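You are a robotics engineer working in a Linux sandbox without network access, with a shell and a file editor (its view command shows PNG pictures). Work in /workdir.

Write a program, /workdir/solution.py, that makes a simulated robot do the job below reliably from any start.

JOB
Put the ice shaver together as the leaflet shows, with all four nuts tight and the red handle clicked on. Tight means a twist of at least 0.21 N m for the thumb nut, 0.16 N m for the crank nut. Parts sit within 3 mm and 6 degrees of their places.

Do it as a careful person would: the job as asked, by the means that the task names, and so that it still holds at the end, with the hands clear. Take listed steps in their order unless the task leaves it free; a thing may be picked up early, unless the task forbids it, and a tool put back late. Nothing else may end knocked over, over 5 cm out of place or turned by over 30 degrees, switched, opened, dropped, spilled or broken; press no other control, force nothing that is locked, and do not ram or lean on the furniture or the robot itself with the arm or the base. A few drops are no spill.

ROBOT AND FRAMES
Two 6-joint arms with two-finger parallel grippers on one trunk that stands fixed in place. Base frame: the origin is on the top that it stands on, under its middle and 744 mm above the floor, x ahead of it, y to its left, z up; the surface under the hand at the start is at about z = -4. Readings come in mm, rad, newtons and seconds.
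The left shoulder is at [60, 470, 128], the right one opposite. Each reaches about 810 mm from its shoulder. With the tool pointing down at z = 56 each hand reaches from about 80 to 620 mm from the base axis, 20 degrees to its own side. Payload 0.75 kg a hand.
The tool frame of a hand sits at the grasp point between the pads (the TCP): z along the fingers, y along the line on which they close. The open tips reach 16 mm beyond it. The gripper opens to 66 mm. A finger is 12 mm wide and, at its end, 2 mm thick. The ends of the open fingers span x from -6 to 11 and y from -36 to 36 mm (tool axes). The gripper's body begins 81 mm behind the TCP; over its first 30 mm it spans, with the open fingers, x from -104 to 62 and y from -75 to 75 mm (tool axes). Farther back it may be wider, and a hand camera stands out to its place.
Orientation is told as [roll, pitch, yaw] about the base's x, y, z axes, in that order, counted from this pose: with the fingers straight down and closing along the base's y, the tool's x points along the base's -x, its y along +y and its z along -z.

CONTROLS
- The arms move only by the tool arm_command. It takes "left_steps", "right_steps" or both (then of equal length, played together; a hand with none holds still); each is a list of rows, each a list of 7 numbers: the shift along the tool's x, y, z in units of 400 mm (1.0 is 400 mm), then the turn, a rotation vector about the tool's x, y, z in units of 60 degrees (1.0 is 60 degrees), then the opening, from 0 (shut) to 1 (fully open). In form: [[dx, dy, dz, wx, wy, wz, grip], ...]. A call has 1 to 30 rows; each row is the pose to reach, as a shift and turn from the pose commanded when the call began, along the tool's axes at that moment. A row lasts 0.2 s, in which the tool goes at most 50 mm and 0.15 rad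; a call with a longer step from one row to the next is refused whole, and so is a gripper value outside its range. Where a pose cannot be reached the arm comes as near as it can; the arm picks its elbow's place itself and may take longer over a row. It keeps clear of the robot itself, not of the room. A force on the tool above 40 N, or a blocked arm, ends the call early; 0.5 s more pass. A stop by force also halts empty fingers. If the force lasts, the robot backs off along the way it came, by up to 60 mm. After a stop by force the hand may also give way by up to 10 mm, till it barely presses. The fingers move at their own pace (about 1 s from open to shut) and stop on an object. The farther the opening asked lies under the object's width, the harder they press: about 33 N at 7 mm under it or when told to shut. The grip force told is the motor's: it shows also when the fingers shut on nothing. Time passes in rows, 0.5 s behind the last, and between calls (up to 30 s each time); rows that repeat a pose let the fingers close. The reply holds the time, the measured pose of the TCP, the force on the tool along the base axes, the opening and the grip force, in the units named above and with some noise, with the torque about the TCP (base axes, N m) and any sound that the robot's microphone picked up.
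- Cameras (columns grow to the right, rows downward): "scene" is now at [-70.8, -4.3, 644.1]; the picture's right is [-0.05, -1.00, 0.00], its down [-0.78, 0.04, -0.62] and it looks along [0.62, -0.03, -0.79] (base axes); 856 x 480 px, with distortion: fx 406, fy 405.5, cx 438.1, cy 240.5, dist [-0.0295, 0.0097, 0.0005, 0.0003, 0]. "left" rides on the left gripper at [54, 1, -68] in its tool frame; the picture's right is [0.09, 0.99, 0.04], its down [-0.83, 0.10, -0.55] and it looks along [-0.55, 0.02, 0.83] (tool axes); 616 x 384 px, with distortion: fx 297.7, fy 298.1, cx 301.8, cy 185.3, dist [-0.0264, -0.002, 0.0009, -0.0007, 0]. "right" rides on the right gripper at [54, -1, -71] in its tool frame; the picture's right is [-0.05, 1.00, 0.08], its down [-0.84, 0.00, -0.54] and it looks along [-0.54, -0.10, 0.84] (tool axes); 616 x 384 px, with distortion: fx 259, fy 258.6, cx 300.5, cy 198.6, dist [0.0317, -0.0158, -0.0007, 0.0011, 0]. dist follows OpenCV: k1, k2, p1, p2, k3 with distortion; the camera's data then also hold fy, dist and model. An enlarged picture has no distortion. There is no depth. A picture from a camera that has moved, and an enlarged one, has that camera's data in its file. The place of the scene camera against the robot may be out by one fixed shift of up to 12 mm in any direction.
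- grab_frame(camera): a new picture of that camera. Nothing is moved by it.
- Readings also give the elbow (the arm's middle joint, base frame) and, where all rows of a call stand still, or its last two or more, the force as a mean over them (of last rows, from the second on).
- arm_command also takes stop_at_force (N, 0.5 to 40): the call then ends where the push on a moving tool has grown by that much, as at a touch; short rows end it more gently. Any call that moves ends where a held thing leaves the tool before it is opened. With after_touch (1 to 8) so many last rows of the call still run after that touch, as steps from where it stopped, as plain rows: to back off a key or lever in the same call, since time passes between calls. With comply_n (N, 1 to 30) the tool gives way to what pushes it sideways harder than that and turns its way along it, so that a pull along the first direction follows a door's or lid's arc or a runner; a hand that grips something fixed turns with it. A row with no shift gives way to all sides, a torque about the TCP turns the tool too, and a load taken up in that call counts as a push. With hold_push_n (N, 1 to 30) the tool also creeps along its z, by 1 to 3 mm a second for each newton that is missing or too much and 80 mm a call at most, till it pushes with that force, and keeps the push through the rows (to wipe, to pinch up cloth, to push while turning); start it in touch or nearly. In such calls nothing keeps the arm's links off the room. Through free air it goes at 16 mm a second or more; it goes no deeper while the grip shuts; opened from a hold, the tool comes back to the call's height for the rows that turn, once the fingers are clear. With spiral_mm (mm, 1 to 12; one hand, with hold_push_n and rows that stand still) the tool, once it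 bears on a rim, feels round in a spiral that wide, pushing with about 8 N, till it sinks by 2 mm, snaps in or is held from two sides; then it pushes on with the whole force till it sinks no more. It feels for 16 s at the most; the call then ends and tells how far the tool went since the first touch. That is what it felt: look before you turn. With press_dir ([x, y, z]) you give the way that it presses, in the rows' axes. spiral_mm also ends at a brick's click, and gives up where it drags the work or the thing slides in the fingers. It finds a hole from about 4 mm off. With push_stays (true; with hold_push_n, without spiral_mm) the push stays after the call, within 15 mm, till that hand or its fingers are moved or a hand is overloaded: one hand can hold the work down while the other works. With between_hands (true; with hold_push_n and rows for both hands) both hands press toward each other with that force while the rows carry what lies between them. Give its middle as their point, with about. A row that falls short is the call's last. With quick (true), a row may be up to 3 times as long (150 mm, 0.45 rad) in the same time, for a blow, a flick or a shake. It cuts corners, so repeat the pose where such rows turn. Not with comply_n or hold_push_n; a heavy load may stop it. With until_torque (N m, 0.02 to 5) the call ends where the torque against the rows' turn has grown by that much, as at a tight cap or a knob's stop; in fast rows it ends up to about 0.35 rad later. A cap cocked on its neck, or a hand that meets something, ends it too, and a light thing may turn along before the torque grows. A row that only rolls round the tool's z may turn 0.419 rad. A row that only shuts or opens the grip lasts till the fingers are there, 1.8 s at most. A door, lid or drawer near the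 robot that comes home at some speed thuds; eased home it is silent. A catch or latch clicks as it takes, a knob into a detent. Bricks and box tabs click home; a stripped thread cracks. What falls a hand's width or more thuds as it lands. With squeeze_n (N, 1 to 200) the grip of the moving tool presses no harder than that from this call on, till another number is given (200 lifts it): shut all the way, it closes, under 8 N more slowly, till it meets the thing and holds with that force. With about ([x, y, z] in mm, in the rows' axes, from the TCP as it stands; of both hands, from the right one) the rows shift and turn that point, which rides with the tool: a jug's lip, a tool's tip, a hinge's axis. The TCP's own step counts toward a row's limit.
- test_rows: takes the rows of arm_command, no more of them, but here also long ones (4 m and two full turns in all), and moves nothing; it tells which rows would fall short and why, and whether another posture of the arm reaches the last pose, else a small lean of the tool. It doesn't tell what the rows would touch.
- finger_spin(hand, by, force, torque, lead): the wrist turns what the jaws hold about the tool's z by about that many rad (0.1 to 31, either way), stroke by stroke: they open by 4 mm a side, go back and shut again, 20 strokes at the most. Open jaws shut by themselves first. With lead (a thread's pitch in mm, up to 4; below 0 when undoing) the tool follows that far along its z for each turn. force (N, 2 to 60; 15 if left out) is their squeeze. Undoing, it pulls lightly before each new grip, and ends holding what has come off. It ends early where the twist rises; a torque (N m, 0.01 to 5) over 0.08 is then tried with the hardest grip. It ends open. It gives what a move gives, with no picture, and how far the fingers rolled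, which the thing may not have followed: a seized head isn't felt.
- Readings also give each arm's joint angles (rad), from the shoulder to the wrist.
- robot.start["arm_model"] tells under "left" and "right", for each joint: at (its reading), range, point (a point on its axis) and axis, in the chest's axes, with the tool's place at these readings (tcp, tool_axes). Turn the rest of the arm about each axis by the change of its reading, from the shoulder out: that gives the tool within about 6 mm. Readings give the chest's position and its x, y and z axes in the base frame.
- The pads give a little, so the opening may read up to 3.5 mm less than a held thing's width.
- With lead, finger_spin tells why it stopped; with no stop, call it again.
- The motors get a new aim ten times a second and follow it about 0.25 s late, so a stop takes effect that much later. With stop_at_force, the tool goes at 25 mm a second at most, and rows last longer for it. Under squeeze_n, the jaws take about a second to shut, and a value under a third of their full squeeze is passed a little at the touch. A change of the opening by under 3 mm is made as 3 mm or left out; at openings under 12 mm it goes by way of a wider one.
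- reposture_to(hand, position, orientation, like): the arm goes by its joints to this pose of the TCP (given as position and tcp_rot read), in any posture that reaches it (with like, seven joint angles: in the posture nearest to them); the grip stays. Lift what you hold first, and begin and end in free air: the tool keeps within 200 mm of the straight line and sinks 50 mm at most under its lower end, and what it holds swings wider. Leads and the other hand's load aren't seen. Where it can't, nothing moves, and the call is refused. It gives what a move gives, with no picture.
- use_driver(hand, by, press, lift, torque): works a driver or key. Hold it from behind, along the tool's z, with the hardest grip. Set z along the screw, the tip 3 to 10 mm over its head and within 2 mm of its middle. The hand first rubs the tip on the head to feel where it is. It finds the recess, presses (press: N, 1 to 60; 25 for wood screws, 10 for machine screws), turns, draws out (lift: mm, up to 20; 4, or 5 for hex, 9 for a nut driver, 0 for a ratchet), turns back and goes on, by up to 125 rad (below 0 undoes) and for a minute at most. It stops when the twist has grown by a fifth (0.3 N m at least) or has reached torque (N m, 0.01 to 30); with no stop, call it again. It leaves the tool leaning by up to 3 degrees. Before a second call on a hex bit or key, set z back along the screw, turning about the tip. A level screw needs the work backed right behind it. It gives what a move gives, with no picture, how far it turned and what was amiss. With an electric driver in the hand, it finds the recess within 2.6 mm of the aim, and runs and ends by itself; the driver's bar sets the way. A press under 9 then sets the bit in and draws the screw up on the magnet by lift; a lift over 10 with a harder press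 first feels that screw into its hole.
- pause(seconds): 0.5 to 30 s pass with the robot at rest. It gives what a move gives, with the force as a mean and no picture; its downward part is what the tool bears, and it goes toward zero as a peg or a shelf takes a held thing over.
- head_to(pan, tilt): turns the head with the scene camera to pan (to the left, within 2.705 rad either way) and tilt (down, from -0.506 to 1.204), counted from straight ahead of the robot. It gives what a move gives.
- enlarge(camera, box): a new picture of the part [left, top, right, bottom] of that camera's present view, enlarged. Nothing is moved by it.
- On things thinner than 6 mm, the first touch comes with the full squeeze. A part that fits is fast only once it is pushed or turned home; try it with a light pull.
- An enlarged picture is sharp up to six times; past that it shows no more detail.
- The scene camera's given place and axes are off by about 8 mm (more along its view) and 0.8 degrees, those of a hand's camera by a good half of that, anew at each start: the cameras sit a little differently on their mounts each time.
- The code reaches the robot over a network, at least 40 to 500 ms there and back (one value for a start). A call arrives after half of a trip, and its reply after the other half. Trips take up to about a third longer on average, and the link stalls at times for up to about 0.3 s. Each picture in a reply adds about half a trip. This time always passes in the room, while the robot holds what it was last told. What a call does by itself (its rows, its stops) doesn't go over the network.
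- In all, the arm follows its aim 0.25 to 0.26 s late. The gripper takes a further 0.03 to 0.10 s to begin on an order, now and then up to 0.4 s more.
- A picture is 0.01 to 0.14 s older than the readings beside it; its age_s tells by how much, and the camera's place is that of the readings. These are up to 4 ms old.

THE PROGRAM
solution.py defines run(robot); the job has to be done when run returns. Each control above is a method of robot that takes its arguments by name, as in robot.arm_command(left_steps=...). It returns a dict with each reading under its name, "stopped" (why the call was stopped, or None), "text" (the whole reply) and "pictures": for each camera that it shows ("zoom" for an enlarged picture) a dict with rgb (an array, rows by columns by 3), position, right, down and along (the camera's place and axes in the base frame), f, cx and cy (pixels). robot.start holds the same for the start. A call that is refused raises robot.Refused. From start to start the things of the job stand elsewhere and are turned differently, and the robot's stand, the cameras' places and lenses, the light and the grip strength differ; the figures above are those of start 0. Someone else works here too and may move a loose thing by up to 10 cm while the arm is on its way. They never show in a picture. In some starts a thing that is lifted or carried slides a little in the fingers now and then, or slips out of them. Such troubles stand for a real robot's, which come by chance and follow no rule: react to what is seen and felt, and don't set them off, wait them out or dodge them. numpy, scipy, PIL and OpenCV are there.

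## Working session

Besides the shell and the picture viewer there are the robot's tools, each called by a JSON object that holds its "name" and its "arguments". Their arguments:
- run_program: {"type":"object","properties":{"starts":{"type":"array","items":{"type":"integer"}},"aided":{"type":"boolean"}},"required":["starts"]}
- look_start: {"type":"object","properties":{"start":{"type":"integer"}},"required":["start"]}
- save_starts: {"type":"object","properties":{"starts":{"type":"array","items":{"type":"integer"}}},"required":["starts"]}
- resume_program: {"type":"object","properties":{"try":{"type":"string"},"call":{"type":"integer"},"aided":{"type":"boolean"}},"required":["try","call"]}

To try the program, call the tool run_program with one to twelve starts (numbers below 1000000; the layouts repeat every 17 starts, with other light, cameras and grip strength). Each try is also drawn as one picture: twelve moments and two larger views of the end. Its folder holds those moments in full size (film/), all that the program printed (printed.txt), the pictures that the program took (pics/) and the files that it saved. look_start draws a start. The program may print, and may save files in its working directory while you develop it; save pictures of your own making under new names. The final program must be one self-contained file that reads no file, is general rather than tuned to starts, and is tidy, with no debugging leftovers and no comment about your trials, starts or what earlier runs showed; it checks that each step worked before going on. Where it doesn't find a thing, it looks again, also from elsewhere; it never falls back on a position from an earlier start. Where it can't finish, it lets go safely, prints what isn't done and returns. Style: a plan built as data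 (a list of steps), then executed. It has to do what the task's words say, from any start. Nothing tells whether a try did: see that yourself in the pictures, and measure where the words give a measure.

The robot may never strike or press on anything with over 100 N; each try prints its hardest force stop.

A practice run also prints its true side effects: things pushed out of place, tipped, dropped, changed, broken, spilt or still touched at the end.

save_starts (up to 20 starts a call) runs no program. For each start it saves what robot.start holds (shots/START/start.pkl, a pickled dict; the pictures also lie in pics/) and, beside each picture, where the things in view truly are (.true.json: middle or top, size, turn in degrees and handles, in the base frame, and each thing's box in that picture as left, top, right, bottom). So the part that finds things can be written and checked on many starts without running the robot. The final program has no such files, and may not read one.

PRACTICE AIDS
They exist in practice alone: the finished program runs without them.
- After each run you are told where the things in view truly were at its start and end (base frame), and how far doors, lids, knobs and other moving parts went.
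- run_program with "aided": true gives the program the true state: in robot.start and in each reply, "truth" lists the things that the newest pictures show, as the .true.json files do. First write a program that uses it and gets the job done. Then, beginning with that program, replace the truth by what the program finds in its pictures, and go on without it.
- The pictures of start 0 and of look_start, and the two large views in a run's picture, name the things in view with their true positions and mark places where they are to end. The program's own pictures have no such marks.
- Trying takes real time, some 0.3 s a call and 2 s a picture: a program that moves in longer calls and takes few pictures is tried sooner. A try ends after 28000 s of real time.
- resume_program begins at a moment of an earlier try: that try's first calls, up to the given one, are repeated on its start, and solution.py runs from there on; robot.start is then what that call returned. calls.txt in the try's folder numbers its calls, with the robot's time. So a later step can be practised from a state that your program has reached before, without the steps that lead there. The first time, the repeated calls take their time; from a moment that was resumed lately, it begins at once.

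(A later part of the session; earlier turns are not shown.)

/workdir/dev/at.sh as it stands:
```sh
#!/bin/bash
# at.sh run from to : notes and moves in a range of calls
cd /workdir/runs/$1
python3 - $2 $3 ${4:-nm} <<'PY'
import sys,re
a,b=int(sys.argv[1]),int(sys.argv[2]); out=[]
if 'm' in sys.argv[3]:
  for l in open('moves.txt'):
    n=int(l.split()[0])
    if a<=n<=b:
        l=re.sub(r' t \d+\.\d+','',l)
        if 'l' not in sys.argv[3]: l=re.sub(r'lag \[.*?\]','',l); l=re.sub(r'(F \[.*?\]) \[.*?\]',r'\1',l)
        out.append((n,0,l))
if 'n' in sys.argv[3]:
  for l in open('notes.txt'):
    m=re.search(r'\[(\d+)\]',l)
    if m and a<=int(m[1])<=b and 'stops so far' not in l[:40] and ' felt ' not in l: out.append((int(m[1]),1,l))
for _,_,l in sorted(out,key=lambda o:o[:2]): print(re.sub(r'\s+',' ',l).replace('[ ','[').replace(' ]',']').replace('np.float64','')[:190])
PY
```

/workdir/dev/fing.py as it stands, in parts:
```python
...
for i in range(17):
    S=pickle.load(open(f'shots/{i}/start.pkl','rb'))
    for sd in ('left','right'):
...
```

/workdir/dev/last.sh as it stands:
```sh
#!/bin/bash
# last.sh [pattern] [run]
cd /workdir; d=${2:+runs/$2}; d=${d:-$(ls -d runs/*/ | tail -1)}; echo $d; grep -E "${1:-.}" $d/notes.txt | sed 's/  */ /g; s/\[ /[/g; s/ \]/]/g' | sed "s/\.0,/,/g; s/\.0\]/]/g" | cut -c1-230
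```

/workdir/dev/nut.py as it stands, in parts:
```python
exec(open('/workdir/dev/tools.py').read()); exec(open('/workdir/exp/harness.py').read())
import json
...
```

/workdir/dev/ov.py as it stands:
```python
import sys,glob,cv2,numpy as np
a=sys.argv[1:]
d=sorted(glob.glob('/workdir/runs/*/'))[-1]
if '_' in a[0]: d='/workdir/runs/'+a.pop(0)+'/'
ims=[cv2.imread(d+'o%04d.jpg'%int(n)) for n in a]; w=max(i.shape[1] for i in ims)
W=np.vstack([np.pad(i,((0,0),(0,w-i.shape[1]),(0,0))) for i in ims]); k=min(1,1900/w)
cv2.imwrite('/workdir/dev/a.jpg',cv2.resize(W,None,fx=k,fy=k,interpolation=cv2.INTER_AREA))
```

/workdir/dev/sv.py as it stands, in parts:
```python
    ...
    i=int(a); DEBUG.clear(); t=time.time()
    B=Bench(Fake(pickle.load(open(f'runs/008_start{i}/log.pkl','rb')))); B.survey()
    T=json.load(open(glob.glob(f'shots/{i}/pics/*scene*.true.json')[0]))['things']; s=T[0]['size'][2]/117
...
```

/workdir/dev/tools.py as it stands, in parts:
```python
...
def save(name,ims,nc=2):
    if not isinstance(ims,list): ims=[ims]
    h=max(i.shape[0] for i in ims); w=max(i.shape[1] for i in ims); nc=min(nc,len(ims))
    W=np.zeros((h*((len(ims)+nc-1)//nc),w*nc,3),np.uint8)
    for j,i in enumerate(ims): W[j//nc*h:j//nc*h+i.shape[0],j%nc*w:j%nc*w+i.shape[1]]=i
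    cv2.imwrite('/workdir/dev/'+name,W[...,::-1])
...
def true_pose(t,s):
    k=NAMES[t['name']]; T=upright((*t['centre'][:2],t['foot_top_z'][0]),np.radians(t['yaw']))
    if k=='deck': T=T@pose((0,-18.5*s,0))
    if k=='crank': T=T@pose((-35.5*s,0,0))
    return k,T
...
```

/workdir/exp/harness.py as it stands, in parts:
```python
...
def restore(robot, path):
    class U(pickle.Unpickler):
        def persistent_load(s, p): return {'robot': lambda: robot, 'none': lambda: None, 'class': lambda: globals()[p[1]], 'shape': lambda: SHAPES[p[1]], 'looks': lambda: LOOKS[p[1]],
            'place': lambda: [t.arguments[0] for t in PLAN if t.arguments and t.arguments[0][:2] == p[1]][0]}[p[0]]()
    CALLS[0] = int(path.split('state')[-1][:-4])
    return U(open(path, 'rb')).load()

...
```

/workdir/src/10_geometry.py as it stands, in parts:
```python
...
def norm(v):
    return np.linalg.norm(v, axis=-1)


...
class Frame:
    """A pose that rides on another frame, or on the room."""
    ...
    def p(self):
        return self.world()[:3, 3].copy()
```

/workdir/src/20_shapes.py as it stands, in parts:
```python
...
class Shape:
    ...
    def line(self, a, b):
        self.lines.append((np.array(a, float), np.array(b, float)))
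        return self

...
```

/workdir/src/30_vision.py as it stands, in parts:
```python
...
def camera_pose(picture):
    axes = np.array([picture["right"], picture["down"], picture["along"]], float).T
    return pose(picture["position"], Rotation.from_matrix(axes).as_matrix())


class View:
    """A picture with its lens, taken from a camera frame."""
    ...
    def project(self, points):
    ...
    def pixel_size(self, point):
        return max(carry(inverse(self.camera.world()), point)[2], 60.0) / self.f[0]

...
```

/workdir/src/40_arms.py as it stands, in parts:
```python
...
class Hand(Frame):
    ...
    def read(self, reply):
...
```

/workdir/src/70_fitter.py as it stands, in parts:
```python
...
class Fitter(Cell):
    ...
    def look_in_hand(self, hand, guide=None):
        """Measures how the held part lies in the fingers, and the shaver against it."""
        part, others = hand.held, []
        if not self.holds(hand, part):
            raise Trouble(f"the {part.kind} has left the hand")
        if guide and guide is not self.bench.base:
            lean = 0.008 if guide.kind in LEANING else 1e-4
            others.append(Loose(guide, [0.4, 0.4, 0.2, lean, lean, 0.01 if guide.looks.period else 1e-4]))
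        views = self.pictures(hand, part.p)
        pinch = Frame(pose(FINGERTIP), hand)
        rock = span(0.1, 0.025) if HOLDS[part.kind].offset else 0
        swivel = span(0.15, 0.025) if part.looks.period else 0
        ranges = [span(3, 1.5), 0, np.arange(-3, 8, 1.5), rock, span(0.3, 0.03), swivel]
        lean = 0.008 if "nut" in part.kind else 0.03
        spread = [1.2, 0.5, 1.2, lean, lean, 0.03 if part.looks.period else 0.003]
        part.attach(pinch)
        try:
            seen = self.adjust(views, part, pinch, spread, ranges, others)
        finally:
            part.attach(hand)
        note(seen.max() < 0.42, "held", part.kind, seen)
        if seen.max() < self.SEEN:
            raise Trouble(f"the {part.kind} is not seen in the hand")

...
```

```bash
cd /workdir; cat > dev/top.py <<'EOF'
exec(open('/workdir/dev/tools.py').read())
import json
ims=[]
for i in range(17):
    S=pickle.load(open(f'shots/{i}/start.pkl','rb')); pic=S['pictures']['scene']
    if i<12: pic=pickle.load(open(f'runs/008_start{i}/log.pkl','rb'))['wide']
    v=View(pic,Frame(camera_pose(pic)))
    T=json.load(open(f'shots/{i}/pics/000_scene.true.json'))['things']; z=T[0]['foot_top_z'][0]
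    X,Y=np.meshgrid(np.arange(800,-40,-3.),np.arange(600,-800,-3.),indexing='ij')
    u=v.project(np.dstack([X,Y,X*0+z+4])).astype(np.float32)
    im=cv2.remap(v.rgb,u,None,cv2.INTER_LINEAR).astype(np.uint8)
    for y in (-470,-570,-670): cv2.line(im,(int((600-y)/3),0),(int((600-y)/3),280),(255,0,0),1)
    cv2.putText(im,f"{i} s{T[0]['size'][2]/117:.2f}",(5,20),0,.6,(255,0,0),2); ims.append(im)
save('a.png',ims[:16],4)
EOF
python3 dev/top.py
```

```text
(no output)
```

View /workdir/dev/a.png

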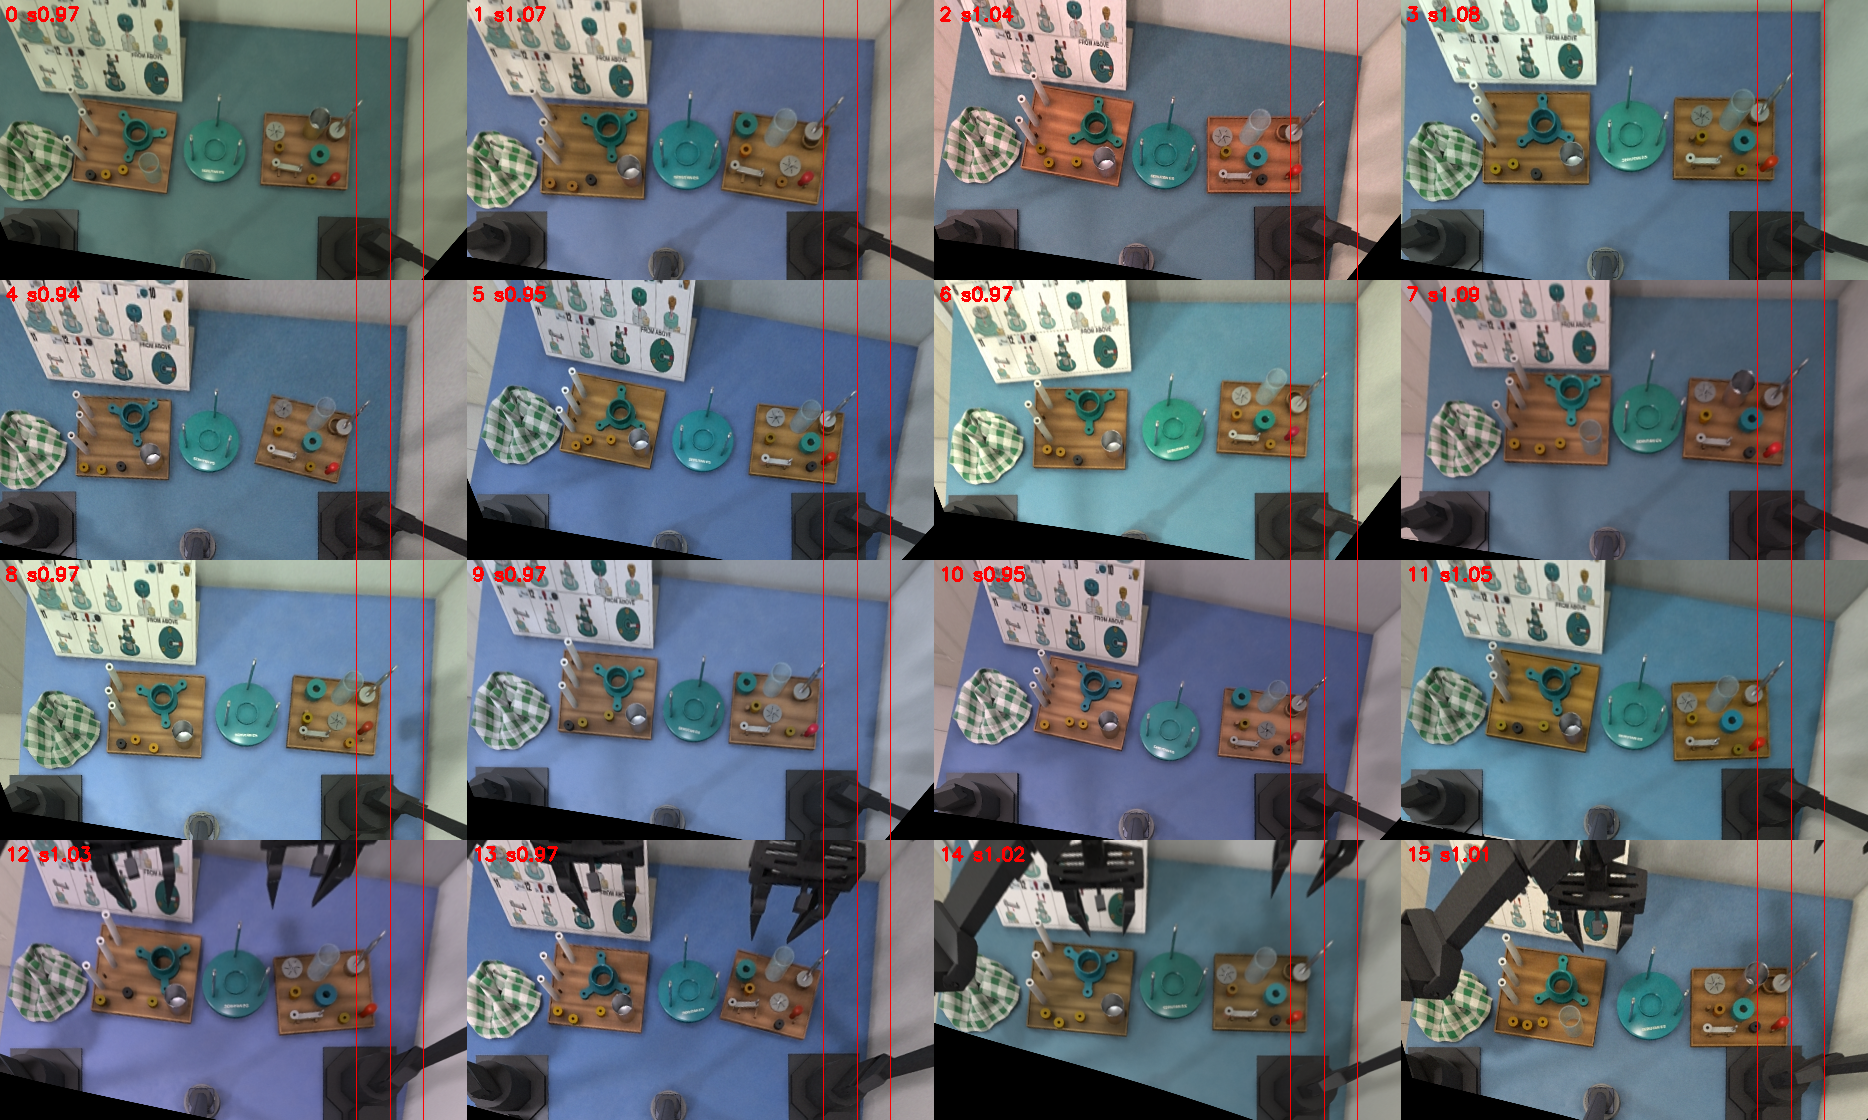

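```bash
cd /workdir; cat runs/047_start*/truth.txt | grep -o "('[^']*'" | sort | uniq -c | tr '\n' ' '; grep -h -o "('[^']*\(leaflet\|tray\|card\|stand\)[^)]*)" runs/047_start*/truth.txt | sort | uniq -c | sort -rn | head -12;  python3 - <<'EOF'
import json,glob
seen=0
for f in sorted(glob.glob('/workdir/shots/*/pics/*true.json')):
    d=json.load(open(f))['things']
    for t in d:
        if any(k in t['name'] for k in('tray','leaf','card')) and seen<8: seen+=1; print(f[15:30],t, d[0]['name'],d[0]['size'])
EOF
cat > dev/tray.py <<'EOF'
exec(open('/workdir/dev/tools.py').read())
exec(open('/workdir/exp/harness.py').read())
import json
def load_view(d,name,cam):
    j=json.load(open(f'{d}/pics/{name}.json')); j['rgb']=cv2.imread(f'{d}/pics/{name}.png')[...,::-1]; return View(j,cam)
ims=[]
for s,n in((4,59),(7,60),(0,60)):
    d=f'runs/047_start{s}'; F=restore(None,f'{d}/state{n}.pkl'); B=F.bench
    v=load_view(d,sorted(glob.glob(d+'/pics/0[12]*_scene.png'))[0].split('/')[-1][:-4],B.head)
    X,Y=np.meshgrid(np.arange(100,600,1.),np.arange(-600,500,1.),indexing='ij'); m=1
    for z in(0,12):
        u=v.project(np.dstack([X,Y,X*0+z*B.size+B.table])).astype(np.float32); im=cv2.remap(v.rgb,u,None,cv2.INTER_LINEAR)
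        m=m&(im[...,0]>1.35*im[...,2])
    cs=sorted(cv2.findContours(m.astype(np.uint8),0,1)[0],key=cv2.contourArea)[-2:]
    for c in cs:
        (y,x),(w,h),a=cv2.minAreaRect(c); print(s,round(B.size,3),round(x+100),round(y-600),w/B.size,h/B.size,a)
EOF
python3 dev/tray.py
```

```text
   4094 ('aver base'    4094 ('aver deck'    4094 ('crank arm'    4094 ('crank nut'    4094 ('e chamber'    4094 ('ed pusher'   12282 ('haver leg'    4094 ('l ice cup'    4094 ('mber head'    4094 ('rass bush'   12282 ('thumb nut'    4094 ('ting disc' 4 0.939 319 -317 267.5120472633106 216.27704203971575 13.736268043518066
4 0.939 320 219 286.3556679965448 245.82310566454623 2.174743890762329
7 1.082 380 -384 269.2906484163973 216.4014228798483 4.969740390777588
7 1.082 397 146 289.86208673099674 248.2486661686076 2.7657618522644043
0 0.971 347 -330 269.6256167474956 218.0389382892898 3.1363584995269775
0 0.971 357 215 293.0808772437364 249.7649791438795 7.4958577156066895
```

```bash
cd /workdir; cat >> dev/tray.py <<'EOF'
d='runs/047_start4'; F=restore(None,f'{d}/state570.pkl'); B=F.bench
v=load_view(d,'563_zoom',B.head); a=cv2.resize(v.rgb[150:400,400:800].astype(np.uint8),None,fx=2,fy=2)
w=load_view(d,'019_scene',B.head); b=cv2.resize(w.rgb[40:290,100:500].astype(np.uint8),None,fx=2,fy=2)
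print(v.pixel_size(np.array([220,230,5.])),v.rgb.shape,B.head.p)
save('a.png',[a,b])
EOF
python3 dev/tray.py | tail -1
```

```text
0.37896399103183914 (479, 856, 3) [-74.8 -14.6 640.8]
```

View /workdir/dev/a.png

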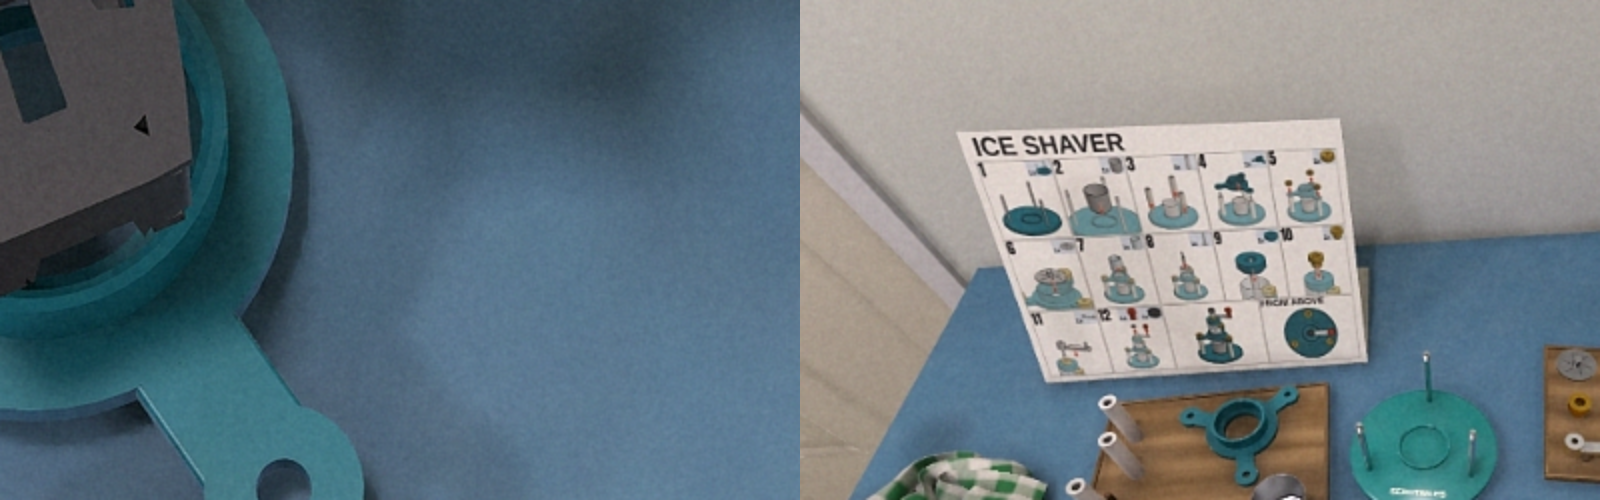

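```bash
cd /workdir; cat >> dev/tray.py <<'EOF'
def ray(u):
    x=cv2.undistortPoints(np.array([[u]],float),np.array([[w.f[0],0,w.centre[0]],[0,w.f[1],w.centre[1]],[0,0,1]]),w.dist)[0,0]; return B.head.T[:3,:3]@np.r_[x,1]
at=lambda u,z: B.head.p+ray(u)*(z-B.head.p[2])/ray(u)[2]
a,b=at((223,230.5),B.table),at((383.5,221),B.table); print(a,b,norm(a-b),at((384,173),B.table))
for z in(240,260,280): c,e=at((178,106),z),at((370,99),z); print(c,e,norm(c-e))
EOF
python3 dev/tray.py | tail -4; cat dev/reach.py | head -30
```

```text
[499.54 447.31  -0.93] [464.55  25.56  -0.93] 423.2002355739455 [658.17  10.03  -0.93]
[688.47 460.61 240.  ] [656.76  15.16 240.  ] 446.5757263860078
[650.38 436.9  260.  ] [620.26  13.68 260.  ] 424.2915085024744
[612.3  413.18 280.  ] [583.75  12.19 280.  ] 402.00729061894106
exec(open('/workdir/dev/tools.py').read())
st=pickle.load(open('shots/0/start.pkl','rb')); L=Linkage(st,'right'); print(L.upper,L.fore,L.tool, st['arm_model']['right']['range'])
for d,z in ((518,222),(513,250),(520,255),(491,248),(460,235)):
    at=L.shoulder+d*np.array([np.cos(.9),np.sin(.9),0]); at[2]=z
    out=[]
    for tilt in (12,18,24,30,36,42,48,54):
        yaws=.9+span(2.6,.05)
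        q=np.array([L.joints(tool_pose(at,y,np.radians(tilt))) for y in yaws])
        ok=np.array([L.allows(x) and x[2]>.5 for x in q])
        hi=L.joints(tool_pose(at+UP*45,.9,np.radians(tilt)))
        out.append('%d:%.1f(%.2f|%.2f,%.2f)'%(tilt,ok.sum()*.05,q[len(q)//2][2],hi[2],hi[4]))
    print(d,z,*out)
```

```bash
cd /workdir; cat > dev/screws.py <<'EOF'
import sys,re
for r in sys.argv[1:]:
    print('\n##',r,end=''); on=False; last=None
    for l in open(f'/workdir/runs/{r}/notes.txt'):
        w=re.sub(r'[\[\]]',' ',l[1:]).split()
        if len(w)<2: continue
        if w[1]=='felt': last=w; peak=max(peak,float(w[3])); continue
        if last: print(f'<{peak:.2f}>',end=' '); last=None
        peak=-1
        if w[1]=='stroke': on=True; print('\n',w[0],'stroke',*[round(float(x)) for x in w[2:]],end=': ')
        elif on and w[1]=='inspect': print(w[-2],end=' ')
        elif on and w[1]=='===': on=False; print('end',w[0],w[3],end='')
print()
EOF
python3 dev/screws.py 047_start0 047_start4; for s in 0 4 7; do dev/last.sh '^\*' 047_start$s | grep -v 'stops so far\|TROUBLE\|out of reach' | cut -c1-150 | awk 'NR<45'; done
```

```text
## 047_start0
 517 stroke 6 112 -8: 5.99 5.98 5.6 5.22 4.79 4.38 3.97 3.56 3.16 2.75 2.34 1.92 1.49 1.11 0.7 <0.08> 0.27 <0.06> -0.12 <0.32> -0.2 end 735 tighten
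 811 stroke 6 125 5: 5.86 5.78 5.38 4.96 4.56 4.13 3.72 3.35 2.93 2.54 2.17 1.76 1.31 0.92 0.48 <0.07> 0.06 <0.33> -0.02 end 998 tighten
 1036 stroke 0 199 -87: 5.84 5.76 4.82 3.83 2.84 1.85 0.9 0.48 <0.31> 0. end 1164 tighten
## 047_start4
 674 stroke 0 196 -90: 6.32 6.26 5.35 4.42 3.44 2.52 1.56 0.64 <0.03> <0.05> <-0.00> <0.01> <0.01> <-0.02> <0.01> <0.04> <0.05> <0.07> <0.04> <0.03> <0.05> <0.03> <0.05> <0.07> <0.05> <0.01> <0.04> <0.05> <0.00> <0.03> <0.03> <0.03> <0.04> <0.04> <0.05> <0.02> <0.03> <-0.00> <0.07> <0.07> <0.04> <0.02> <0.05> <0.02> <0.04> <0.05> <0.07> <0.06> <0.06> <0.05> <0.01> <0.07> <0.05> <0.17> <0.14> <0.15> <0.20> <0.22> <0.32> -0.04 end 802 tighten
 920 stroke 6 146 -15: 2.56 2.36 1.83 1.36 0.81 0.51 <0.02> <-0.00> <0.04> <0.05> <0.03> <0.02> <-0.03> <0.02> <0.02> <0.04> <0.01> <0.02> <-0.05> <0.03> <0.02> <-0.01> <0.02> <0.03> <-0.02> <0.05> <-0.05> <0.01> <0.01> <0.03> <-0.02> <-0.02> <0.03> <0.07> <0.06> 0.03 <0.02> <0.01> <0.01> <0.04> <0.04> <0.04> <-0.00> <0.01> <-0.01> <-0.05> <-0.02> <0.02> <-0.02> <0.01> <0.02> <-0.02> <-0.01> <0.07> <0.04> <0.02> <-0.01> <-0.04> <0.00> <0.00> <0.01> <-0.00> <0.01> <-0.01> -0.44 <0.04> <-0.02> <-0.00> <0.08> <0.05> <0.01> <0.05> <0.03> <0.03> <0.02> <0.01> <0.04> <0.04> <0.02> <-0.00> <0.02> <0.01> <-0.00> <0.03> <0.06> <-0.00> <0.01> <-0.03> <0.01> <-0.01> <-0.03> <-0.05> <0.01> <0.04> -0.97 <0.02> <0.04> <0.01> <-0.01> <0.03> <0.03> <0.03> <0.06> <0.02> <0.01> <0.06> <-0.01> <-0.03> <-0.02> <0.03> <0.04> <0.02> <0.01> <0.03> <-0.02> <0.01> <-0.02> <0.01> <0.05> <0.06> <0.03> <0.04> <0.01> <0.03> -1.46 <0.08> <0.08> <0.09> <0.05> <0.06> <0.06> <0.02> <0.03> <0.04> <0.00> <0.08> <0.06> <0.08> <-0.00> <0.01> <0.05> <0.01> <0.02> <0.01> <0.04> <0.03> <0.02> <-0.05> <0.01> <0.00> <-0.01> <-0.01> <0.00>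 <-0.02> <0.07> -1.99 <0.02> <0.04> <0.01> <0.03> <0.02> <0.06> <0.04> <0.05> <0.08> <0.08> <0.02> <0.05> <0.05> <0.07> <0.05> <0.04> <0.02> <-0.01> <0.01> <0.07> <0.04> <0.07> <-0.01> <-0.01> <0.03> <-0.01> <-0.05> <0.03> <-0.03> <0.03> -2.55 <0.04> <0.04> <0.29> <0.37> -2.56 end 1243 tighten
 1282 stroke 0 206 -81: 5.96 6.03 5.04 4.14 3.23 2.31 1.37 0.51 <0.08> <-0.01> <0.06> <0.02> <-0.01> <-0.03> <-0.02> <0.03> <0.06> <0.03> <0.02> <0.02> <0.04> <0.08> <0.02> <0.04> <0.01> <0.01> <-0.01> <0.04> <0.04> <0.08> <0.01> <0.04> <0.05> <0.01> <0.04> <0.01> <0.04> <0.05> <0.03> <0.04> <0.01> <0.02> <0.02> <0.06> <0.04> <0.00> <0.00> <-0.02> <0.05> <0.02> <0.09> <0.12> <0.12> <0.20> <0.22> <0.32> -0.24 end 1408 tighten
runs/047_start0
* [26] found leg 0.48 [445.98 324.85 4.32]
* [60] size 97.1 table -8.47 parts 17
* [105] caught cup 2.08 [1.43 0.87 2.08] [-1.8 -2.5 5.3]
* [111] down cup [2.18 0.79 1.43] 1.7
* [191] caught leg 4.51 [0.25 0.52 4.51] [-4.1 -5.1 3.2]
* [222] !! arm_command ['stopped in row 4 (left hand): the held thing left the tool; the commanded pose is now the measured one']
* [238] found leg 0.73 [390.97 295.13 0.55]
* [396] search deck [0.64 0.6 0.62 0.4] [0.35 0.08 -2.41 1.39 0.01 1.47]
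* [418] fit pinch[-0.3 0.2 0.1 -1.5 -2.2 0.8]
* [461] search thumb nut [0. 0.01 0.01 0.01] [-10.43 12.12 8.29 -0. -0. 0.]
* [461] fit thumb nut[-1.6 2.2 0.8 -0. -0. -0.]
* [461] seen thumb nut [0.08 0.02]
* [475] gone thumb nut 0.01 [110.37 5.49 -1.69]
* [475] found thumb nut 0.65 [170.46 31.16 0.32]
* [481] search thumb nut [0.07 0.38 0.38 0.06] [3.36 -0.64 -6.38 0. 0. -0.]
* [481] fit thumb nut[-0. 2.1 -2.8 0. 0. -0.]
* [490] search thumb nut [0.55 0.53 0.58 0.08] [-1. -0.04 2.41 -0.18 -2.36 0.01]
* [490] fit pinch[1.6 -0.1 -3.2 -0.1 1.1 0.]
* [510] down thumb nut [-0.43 -0.12 6.25] 0.93
* [745] fit base[0.1 1.4 0. -0. 0. -5.2]
* [760] fit base[-1.6 -2.4 0. 0. -0. 4.8]
* [788] search thumb nut [0.63 0.64 0.24 0.36] [-0.16 -0.04 0.03 -0.25 -3.43 -0.]
* [788] down thumb nut [-0.31 -0.13 6.24] 0.96
* [1029] down thumb nut [-0.44 -0.36 6.3] 1.14
* [1203] down disc [0.79 0.08 1.73] 1.85
* [1241] caught chamber 2.1 [-0.08 0.97 2.1] [-4.6 -7.2 2.2]
* [1253] fit chamber[-0. -0.2 -1.1 2.1 -0.7 -0.]
runs/047_start4
* [59] size 93.87 table -0.93 parts 17
* [119] fit base[1.7 -3.3 0. -0. 0. 6.3]
* [122] fit left[-1.1 -2.6 -0.3 0.2 -0.2 -0.] base[-0.9 1.9 -0. -0. -0. -5.5]
* [170] down leg [0.42 0.27 1.2] 0.3
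* [192] fit base[-1.6 3.6 0. -0. -0. 3.4]
* [213] shaver [np.float64(0.79), np.float64(0.79), np.float64(0.79)] [1.3 -3.51 0. 0.01 0.01 -3.51]
* [371] set down [-3.98 -2.43 2.41] 1.68
* [391] fit base[-2.1 -1.2 0. -0. 0. 0.2]
* [400] fit base[2.4 0.9 -0. -0. -0. -0.7]
* [430] search deck [0.63 0.6 0.59 0.41] [0.57 -1.74 -2.68 -0. -0. 0.02]
* [442] search deck [0.62 0.83 0.42 0.22] [-0.69 0.94 0.03 -2.94 -0.39 -3.17]
* [496] search deck [0.69 0.65 0.29 0.65] [-0.45 0.29 -0.06 -0.68 -3.01 0.68]
* [496] fit pinch[-0.1 0. 0.1 -0.7 -2.8 0.6]
* [570] search thumb nut [0.02 0.27 0.07 0.14] [-3.35 -0.08 -2.84 -0.24 2.7 0.02]
* [583] gone crank nut 0.02 [230.49 222.41 6.8]
* [583] gone thumb nut -0.07 [225.76 328.37 6.72]
* [583] found thumb nut 0.63 [108.68 273.82 5.91]
* [614] search thumb nut [0.72 0.71 0.18 0.08] [-3.06 -0.08 4.27 -0.18 -1.84 0.01]
* [614] fit pinch[-1.8 0. 2.4 -0. -1.1 0.]
* [618] set down [0.54 -0.27 2.63] 0.91
* [630] fit thumb nut[1.5 -2.1 0.4 0. -0. -0.]
* [667] down thumb nut [-0.36 -0.2 6.72] 1.42
* [809] search thumb nut [0.33 0.69 0.08 0.01] [3.02 5.2 -11.09 0. 0. -0.]
* [874] set down [-1.79 0.05 2.74] 1.65
* [886] search thumb nut [0.49 0.47 0.33 0.11] [0.47 -1.61 -4.12 0. -0. 0.]
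* [913] held thumb nut [0.41 0.34 0.33]
* [913] down thumb nut [-0.1 0.68 6.02] 1.29
* [1256] fit right[-0.3 2.6 0.7 -0.1 -0.2 0.6]
* [1488] fit chamber[0.6 -0.7 -0.9 0. -2.2 0.]
* [1493] search pusher [0.7 0.66 0.65 0.41] [0.22 0.83 3.39 -0. 0. 0.]
* [1493] fit pusher[0.9 0.2 2.5 -0. 0. 0.]
* [1597] search bush [0.97 0.92 0. 0.] [-1.43 -0.47 3.1 -0. 0. -0.]
* [1597] fit bush[-0.7 -0.9 2.1 -0. 0. -0.]
* [1605] search bush [0.67 0.63 0.06 0.03] [1.14 -0.26 -0.98 1.36 2.27 -0.01]
* [1605] fit pinch[0.8 -0.1 -0.4 0.6 2.1 -0.]
* [1668] search bush [0.21 1.28 0.2 0.18] [-1.14 -0.42 -9.64 0.01 0.06 -0.]
* [1675] search crank [0.67 0.63 0.32 0.21] [3.4 1.11 -1.23 -0. 0. 1.24]
* [1675] fit crank[3.3 1. -0.7 0. 0. 1.4]
runs/047_start7
* [60] size 108.19 table -5.74 parts 17
* [88] caught cup 2.71 [-0.51 -1.21 2.71] [-6.7 -8.5 4.4]
* [90] caught cup 2.45 [1.4 -0.28 2.45] [-6.7 -7.9 2.6]
* [96] down cup [2.31 0.41 1.26] 1.09
* [396] down deck [0.08 0.79 1.62] 0.98
* [419] fit base[-0. -1.3 -0. 0. -0. 2.8]
* [438] search thumb nut [0. 0.01 0. 0.] [-10.77 0.14 8.14 -0. 0. 0.]
* [438] seen thumb nut [0.12 -0.01]
* [452] shaver [np.float64(0.77), np.float64(0.77), np.float64(0.77)] [0.11 2.41 -0.01 0.01 0.01 -2.28]
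* [452] gone thumb nut 0.03 [115.96 -6.17 2.86]
* [452] found thumb nut 0.62 [86.36 -41.98 3.85]
* [458] search thumb nut [0.68 0.64 0.19 0.01] [1.22 -0.13 -4.49 0. 0. 0.]
* [458] fit thumb nut[1. -0.3 -3.9 0. -0. 0.]
```

```bash
cd /workdir; python3 - <<'EOF'
import json,glob
print({(t['name'],t['tilt']) for f in glob.glob('/workdir/shots/*/pics/*scene.true.json') for t in json.load(open(f))['things'] if t['tilt']>2})
EOF
dev/at.sh 047_start7 78 102; for s in 0 4 7; do tail -1 runs/047_start$s/truth.txt | grep -o "('\(aver base\|l ice cup\)[^)]*)" | tr '\n' ' '; echo; done; python3 dev/ov.py 047_start4 119; cp dev/a.jpg dev/b.jpg; python3 dev/ov.py 047_start7 86 96; python3 -c "
import cv2,numpy as np
a,b=cv2.imread('dev/a.jpg'),cv2.imread('dev/b.jpg'); b=cv2.resize(b,None,fx=.7,fy=.7); cv2.imwrite('dev/a.jpg',np.vstack([a,np.pad(b,((0,0),(0,a.shape[1]-b.shape[1]),(0,0)))]))"
```

```text
set()
78 left 1 tip [258.8 111.7 179.3] q [-1.1 -0.09 1.98 0.08 0.52 -0.04] F [-0.3 0.1 3.1] 65.6 grip 
 [79] localise left 0.05 0.63 [0.5 -0.31 -0.82 0.02 0.1 -0.12] 
 [82] search cup [1.02 0.96] [0.11 0.25 -0.79 -0.85 0.15 0.] 
 [82] held cup [0.57 0.59 0.57] 
83 right 9 tip [389.8 -93.7 74.] q [0.91 0.79 0.97 -0.07 1.41 0.87] F [1.2 0.6 3.6] 3.5 follow 
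84 right 2 tip [389.9 -93.7 59.8] q [0.91 0.8 1. -0.08 1.37 0.88] F [1. 0.2 2.] 3.5 follow 
 [87] search cup [1.21 1.14] [0.07 0.42 -0.55 -0.07 0.12 0.] 
 [87] held cup [0.64 0.66 0.6] 
 [87] over the gate ('base', 5) [-0.25 -0.52 10.82] 0.18 
88 right 4 tip [389.3 -94.8 49.9] q [0.91 0.82 1. -0.07 1.36 0.88] F [-6.7 -8.5 4.4] 3.5 dip 
* [88] caught cup 2.71 [-0.51 -1.21 2.71] [-6.7 -8.5 4.4] 
89 right 18 tip [391.5 -93.9 49.6] q [0.9 0.82 0.99 -0.07 1.36 0.88] F [0.6 1. 6.7] 3.5 wiggle 
90 right 2 tip [391.4 -93.9 49.7] q [0.9 0.83 0.99 -0.07 1.37 0.87] F [-6.7 -7.9 2.6] 3.5 dip 
* [90] caught cup 2.45 [1.4 -0.28 2.45] [-6.7 -7.9 2.6] 
91 right 18 tip [391.3 -93. 49.5] q [0.9 0.83 0.97 -0.07 1.38 0.87] F [0. 0. 9.5] 3.5 wiggle 
92 right 2 tip [391.3 -93.4 49.5] q [0.9 0.83 0.97 -0.07 1.38 0.87] F [-6.5 -8.4 2.7] 3.5 dip 
93 right 2 tip [391.2 -93.4 49.5] q [0.9 0.84 0.97 -0.07 1.39 0.86] F [-5.9 -7.4 2.] 3.5 dip 
 [96] search cup [1.22 1.15] [-0.2 0.15 -0.29 0.05 -1.33 -0.] 
 [96] held cup [0.65 0.66 0.56] 
* [96] down cup [2.31 0.41 1.26] 1.09 
97 right 1 tip [390.9 -93.2 49.4] q [0.9 0.84 0.97 -0.07 1.39 0.86] F [-6.2 -6.9 -0.4] 3.5 ease 
98 right 1 tip [391.2 -93. 49.4] q [0.9 0.84 0.96 -0.07 1.39 0.86] F [-1.1 -1.9 0.2] 8.9 grip 
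99 right 4 tip [391.8 -91.9 92.9] q [0.9 0.81 0.86 -0.07 1.52 0.86] F [0.5 0. -5.1] 8.9 follow 
 [102] search cup [1.19 1.13] [-0.91 0.25 -0.5 1.23 0.12 -0.] 
 [102] inspect cup [0.63 0.62 0.6] [1.61 0.77 0.73] 0.43 
 [102] === STATE put the cup into the base t 167.8 cpu 71 
 [102] choose right leg inf [10. -180. -180.] 
 [102] choose left leg inf None 
('aver base', 352.0, -41.0, -94.0, 0, [-4.0, 110.0]) ('l ice cup', 353.0, -40.0, -5.0, 0, [12.0, 62.0]) 
('aver base', 313.0, -35.0, -104.0, 0, [-2.0, 108.0]) ('l ice cup', 313.0, -35.0, 122.0, 0, [13.0, 62.0]) 
('aver base', 381.0, -116.0, -87.0, 0, [-6.0, 121.0]) ('l ice cup', 383.0, -115.0, -136.0, 0, [12.0, 68.0]) [ WARN:0@0.007] global loadsave.cpp:275 findDecoder imread_('/workdir/runs/047_start7/o0086.jpg'): can't open/read file: check file path/integrity
Traceback (most recent call last):
  File "/workdir/dev/ov.py", line 5, in <module>
    ims=[cv2.imread(d+'o%04d.jpg'%int(n)) for n in a]; w=max(i.shape[1] for i in ims)
                                                         ~~~^^^^^^^^^^^^^^^^^^^^^^^^^
  File "/workdir/dev/ov.py", line 5, in <genexpr>
    ims=[cv2.imread(d+'o%04d.jpg'%int(n)) for n in a]; w=max(i.shape[1] for i in ims)
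                                                             ^^^^^^^
AttributeError: 'NoneType' object has no attribute 'shape'
```

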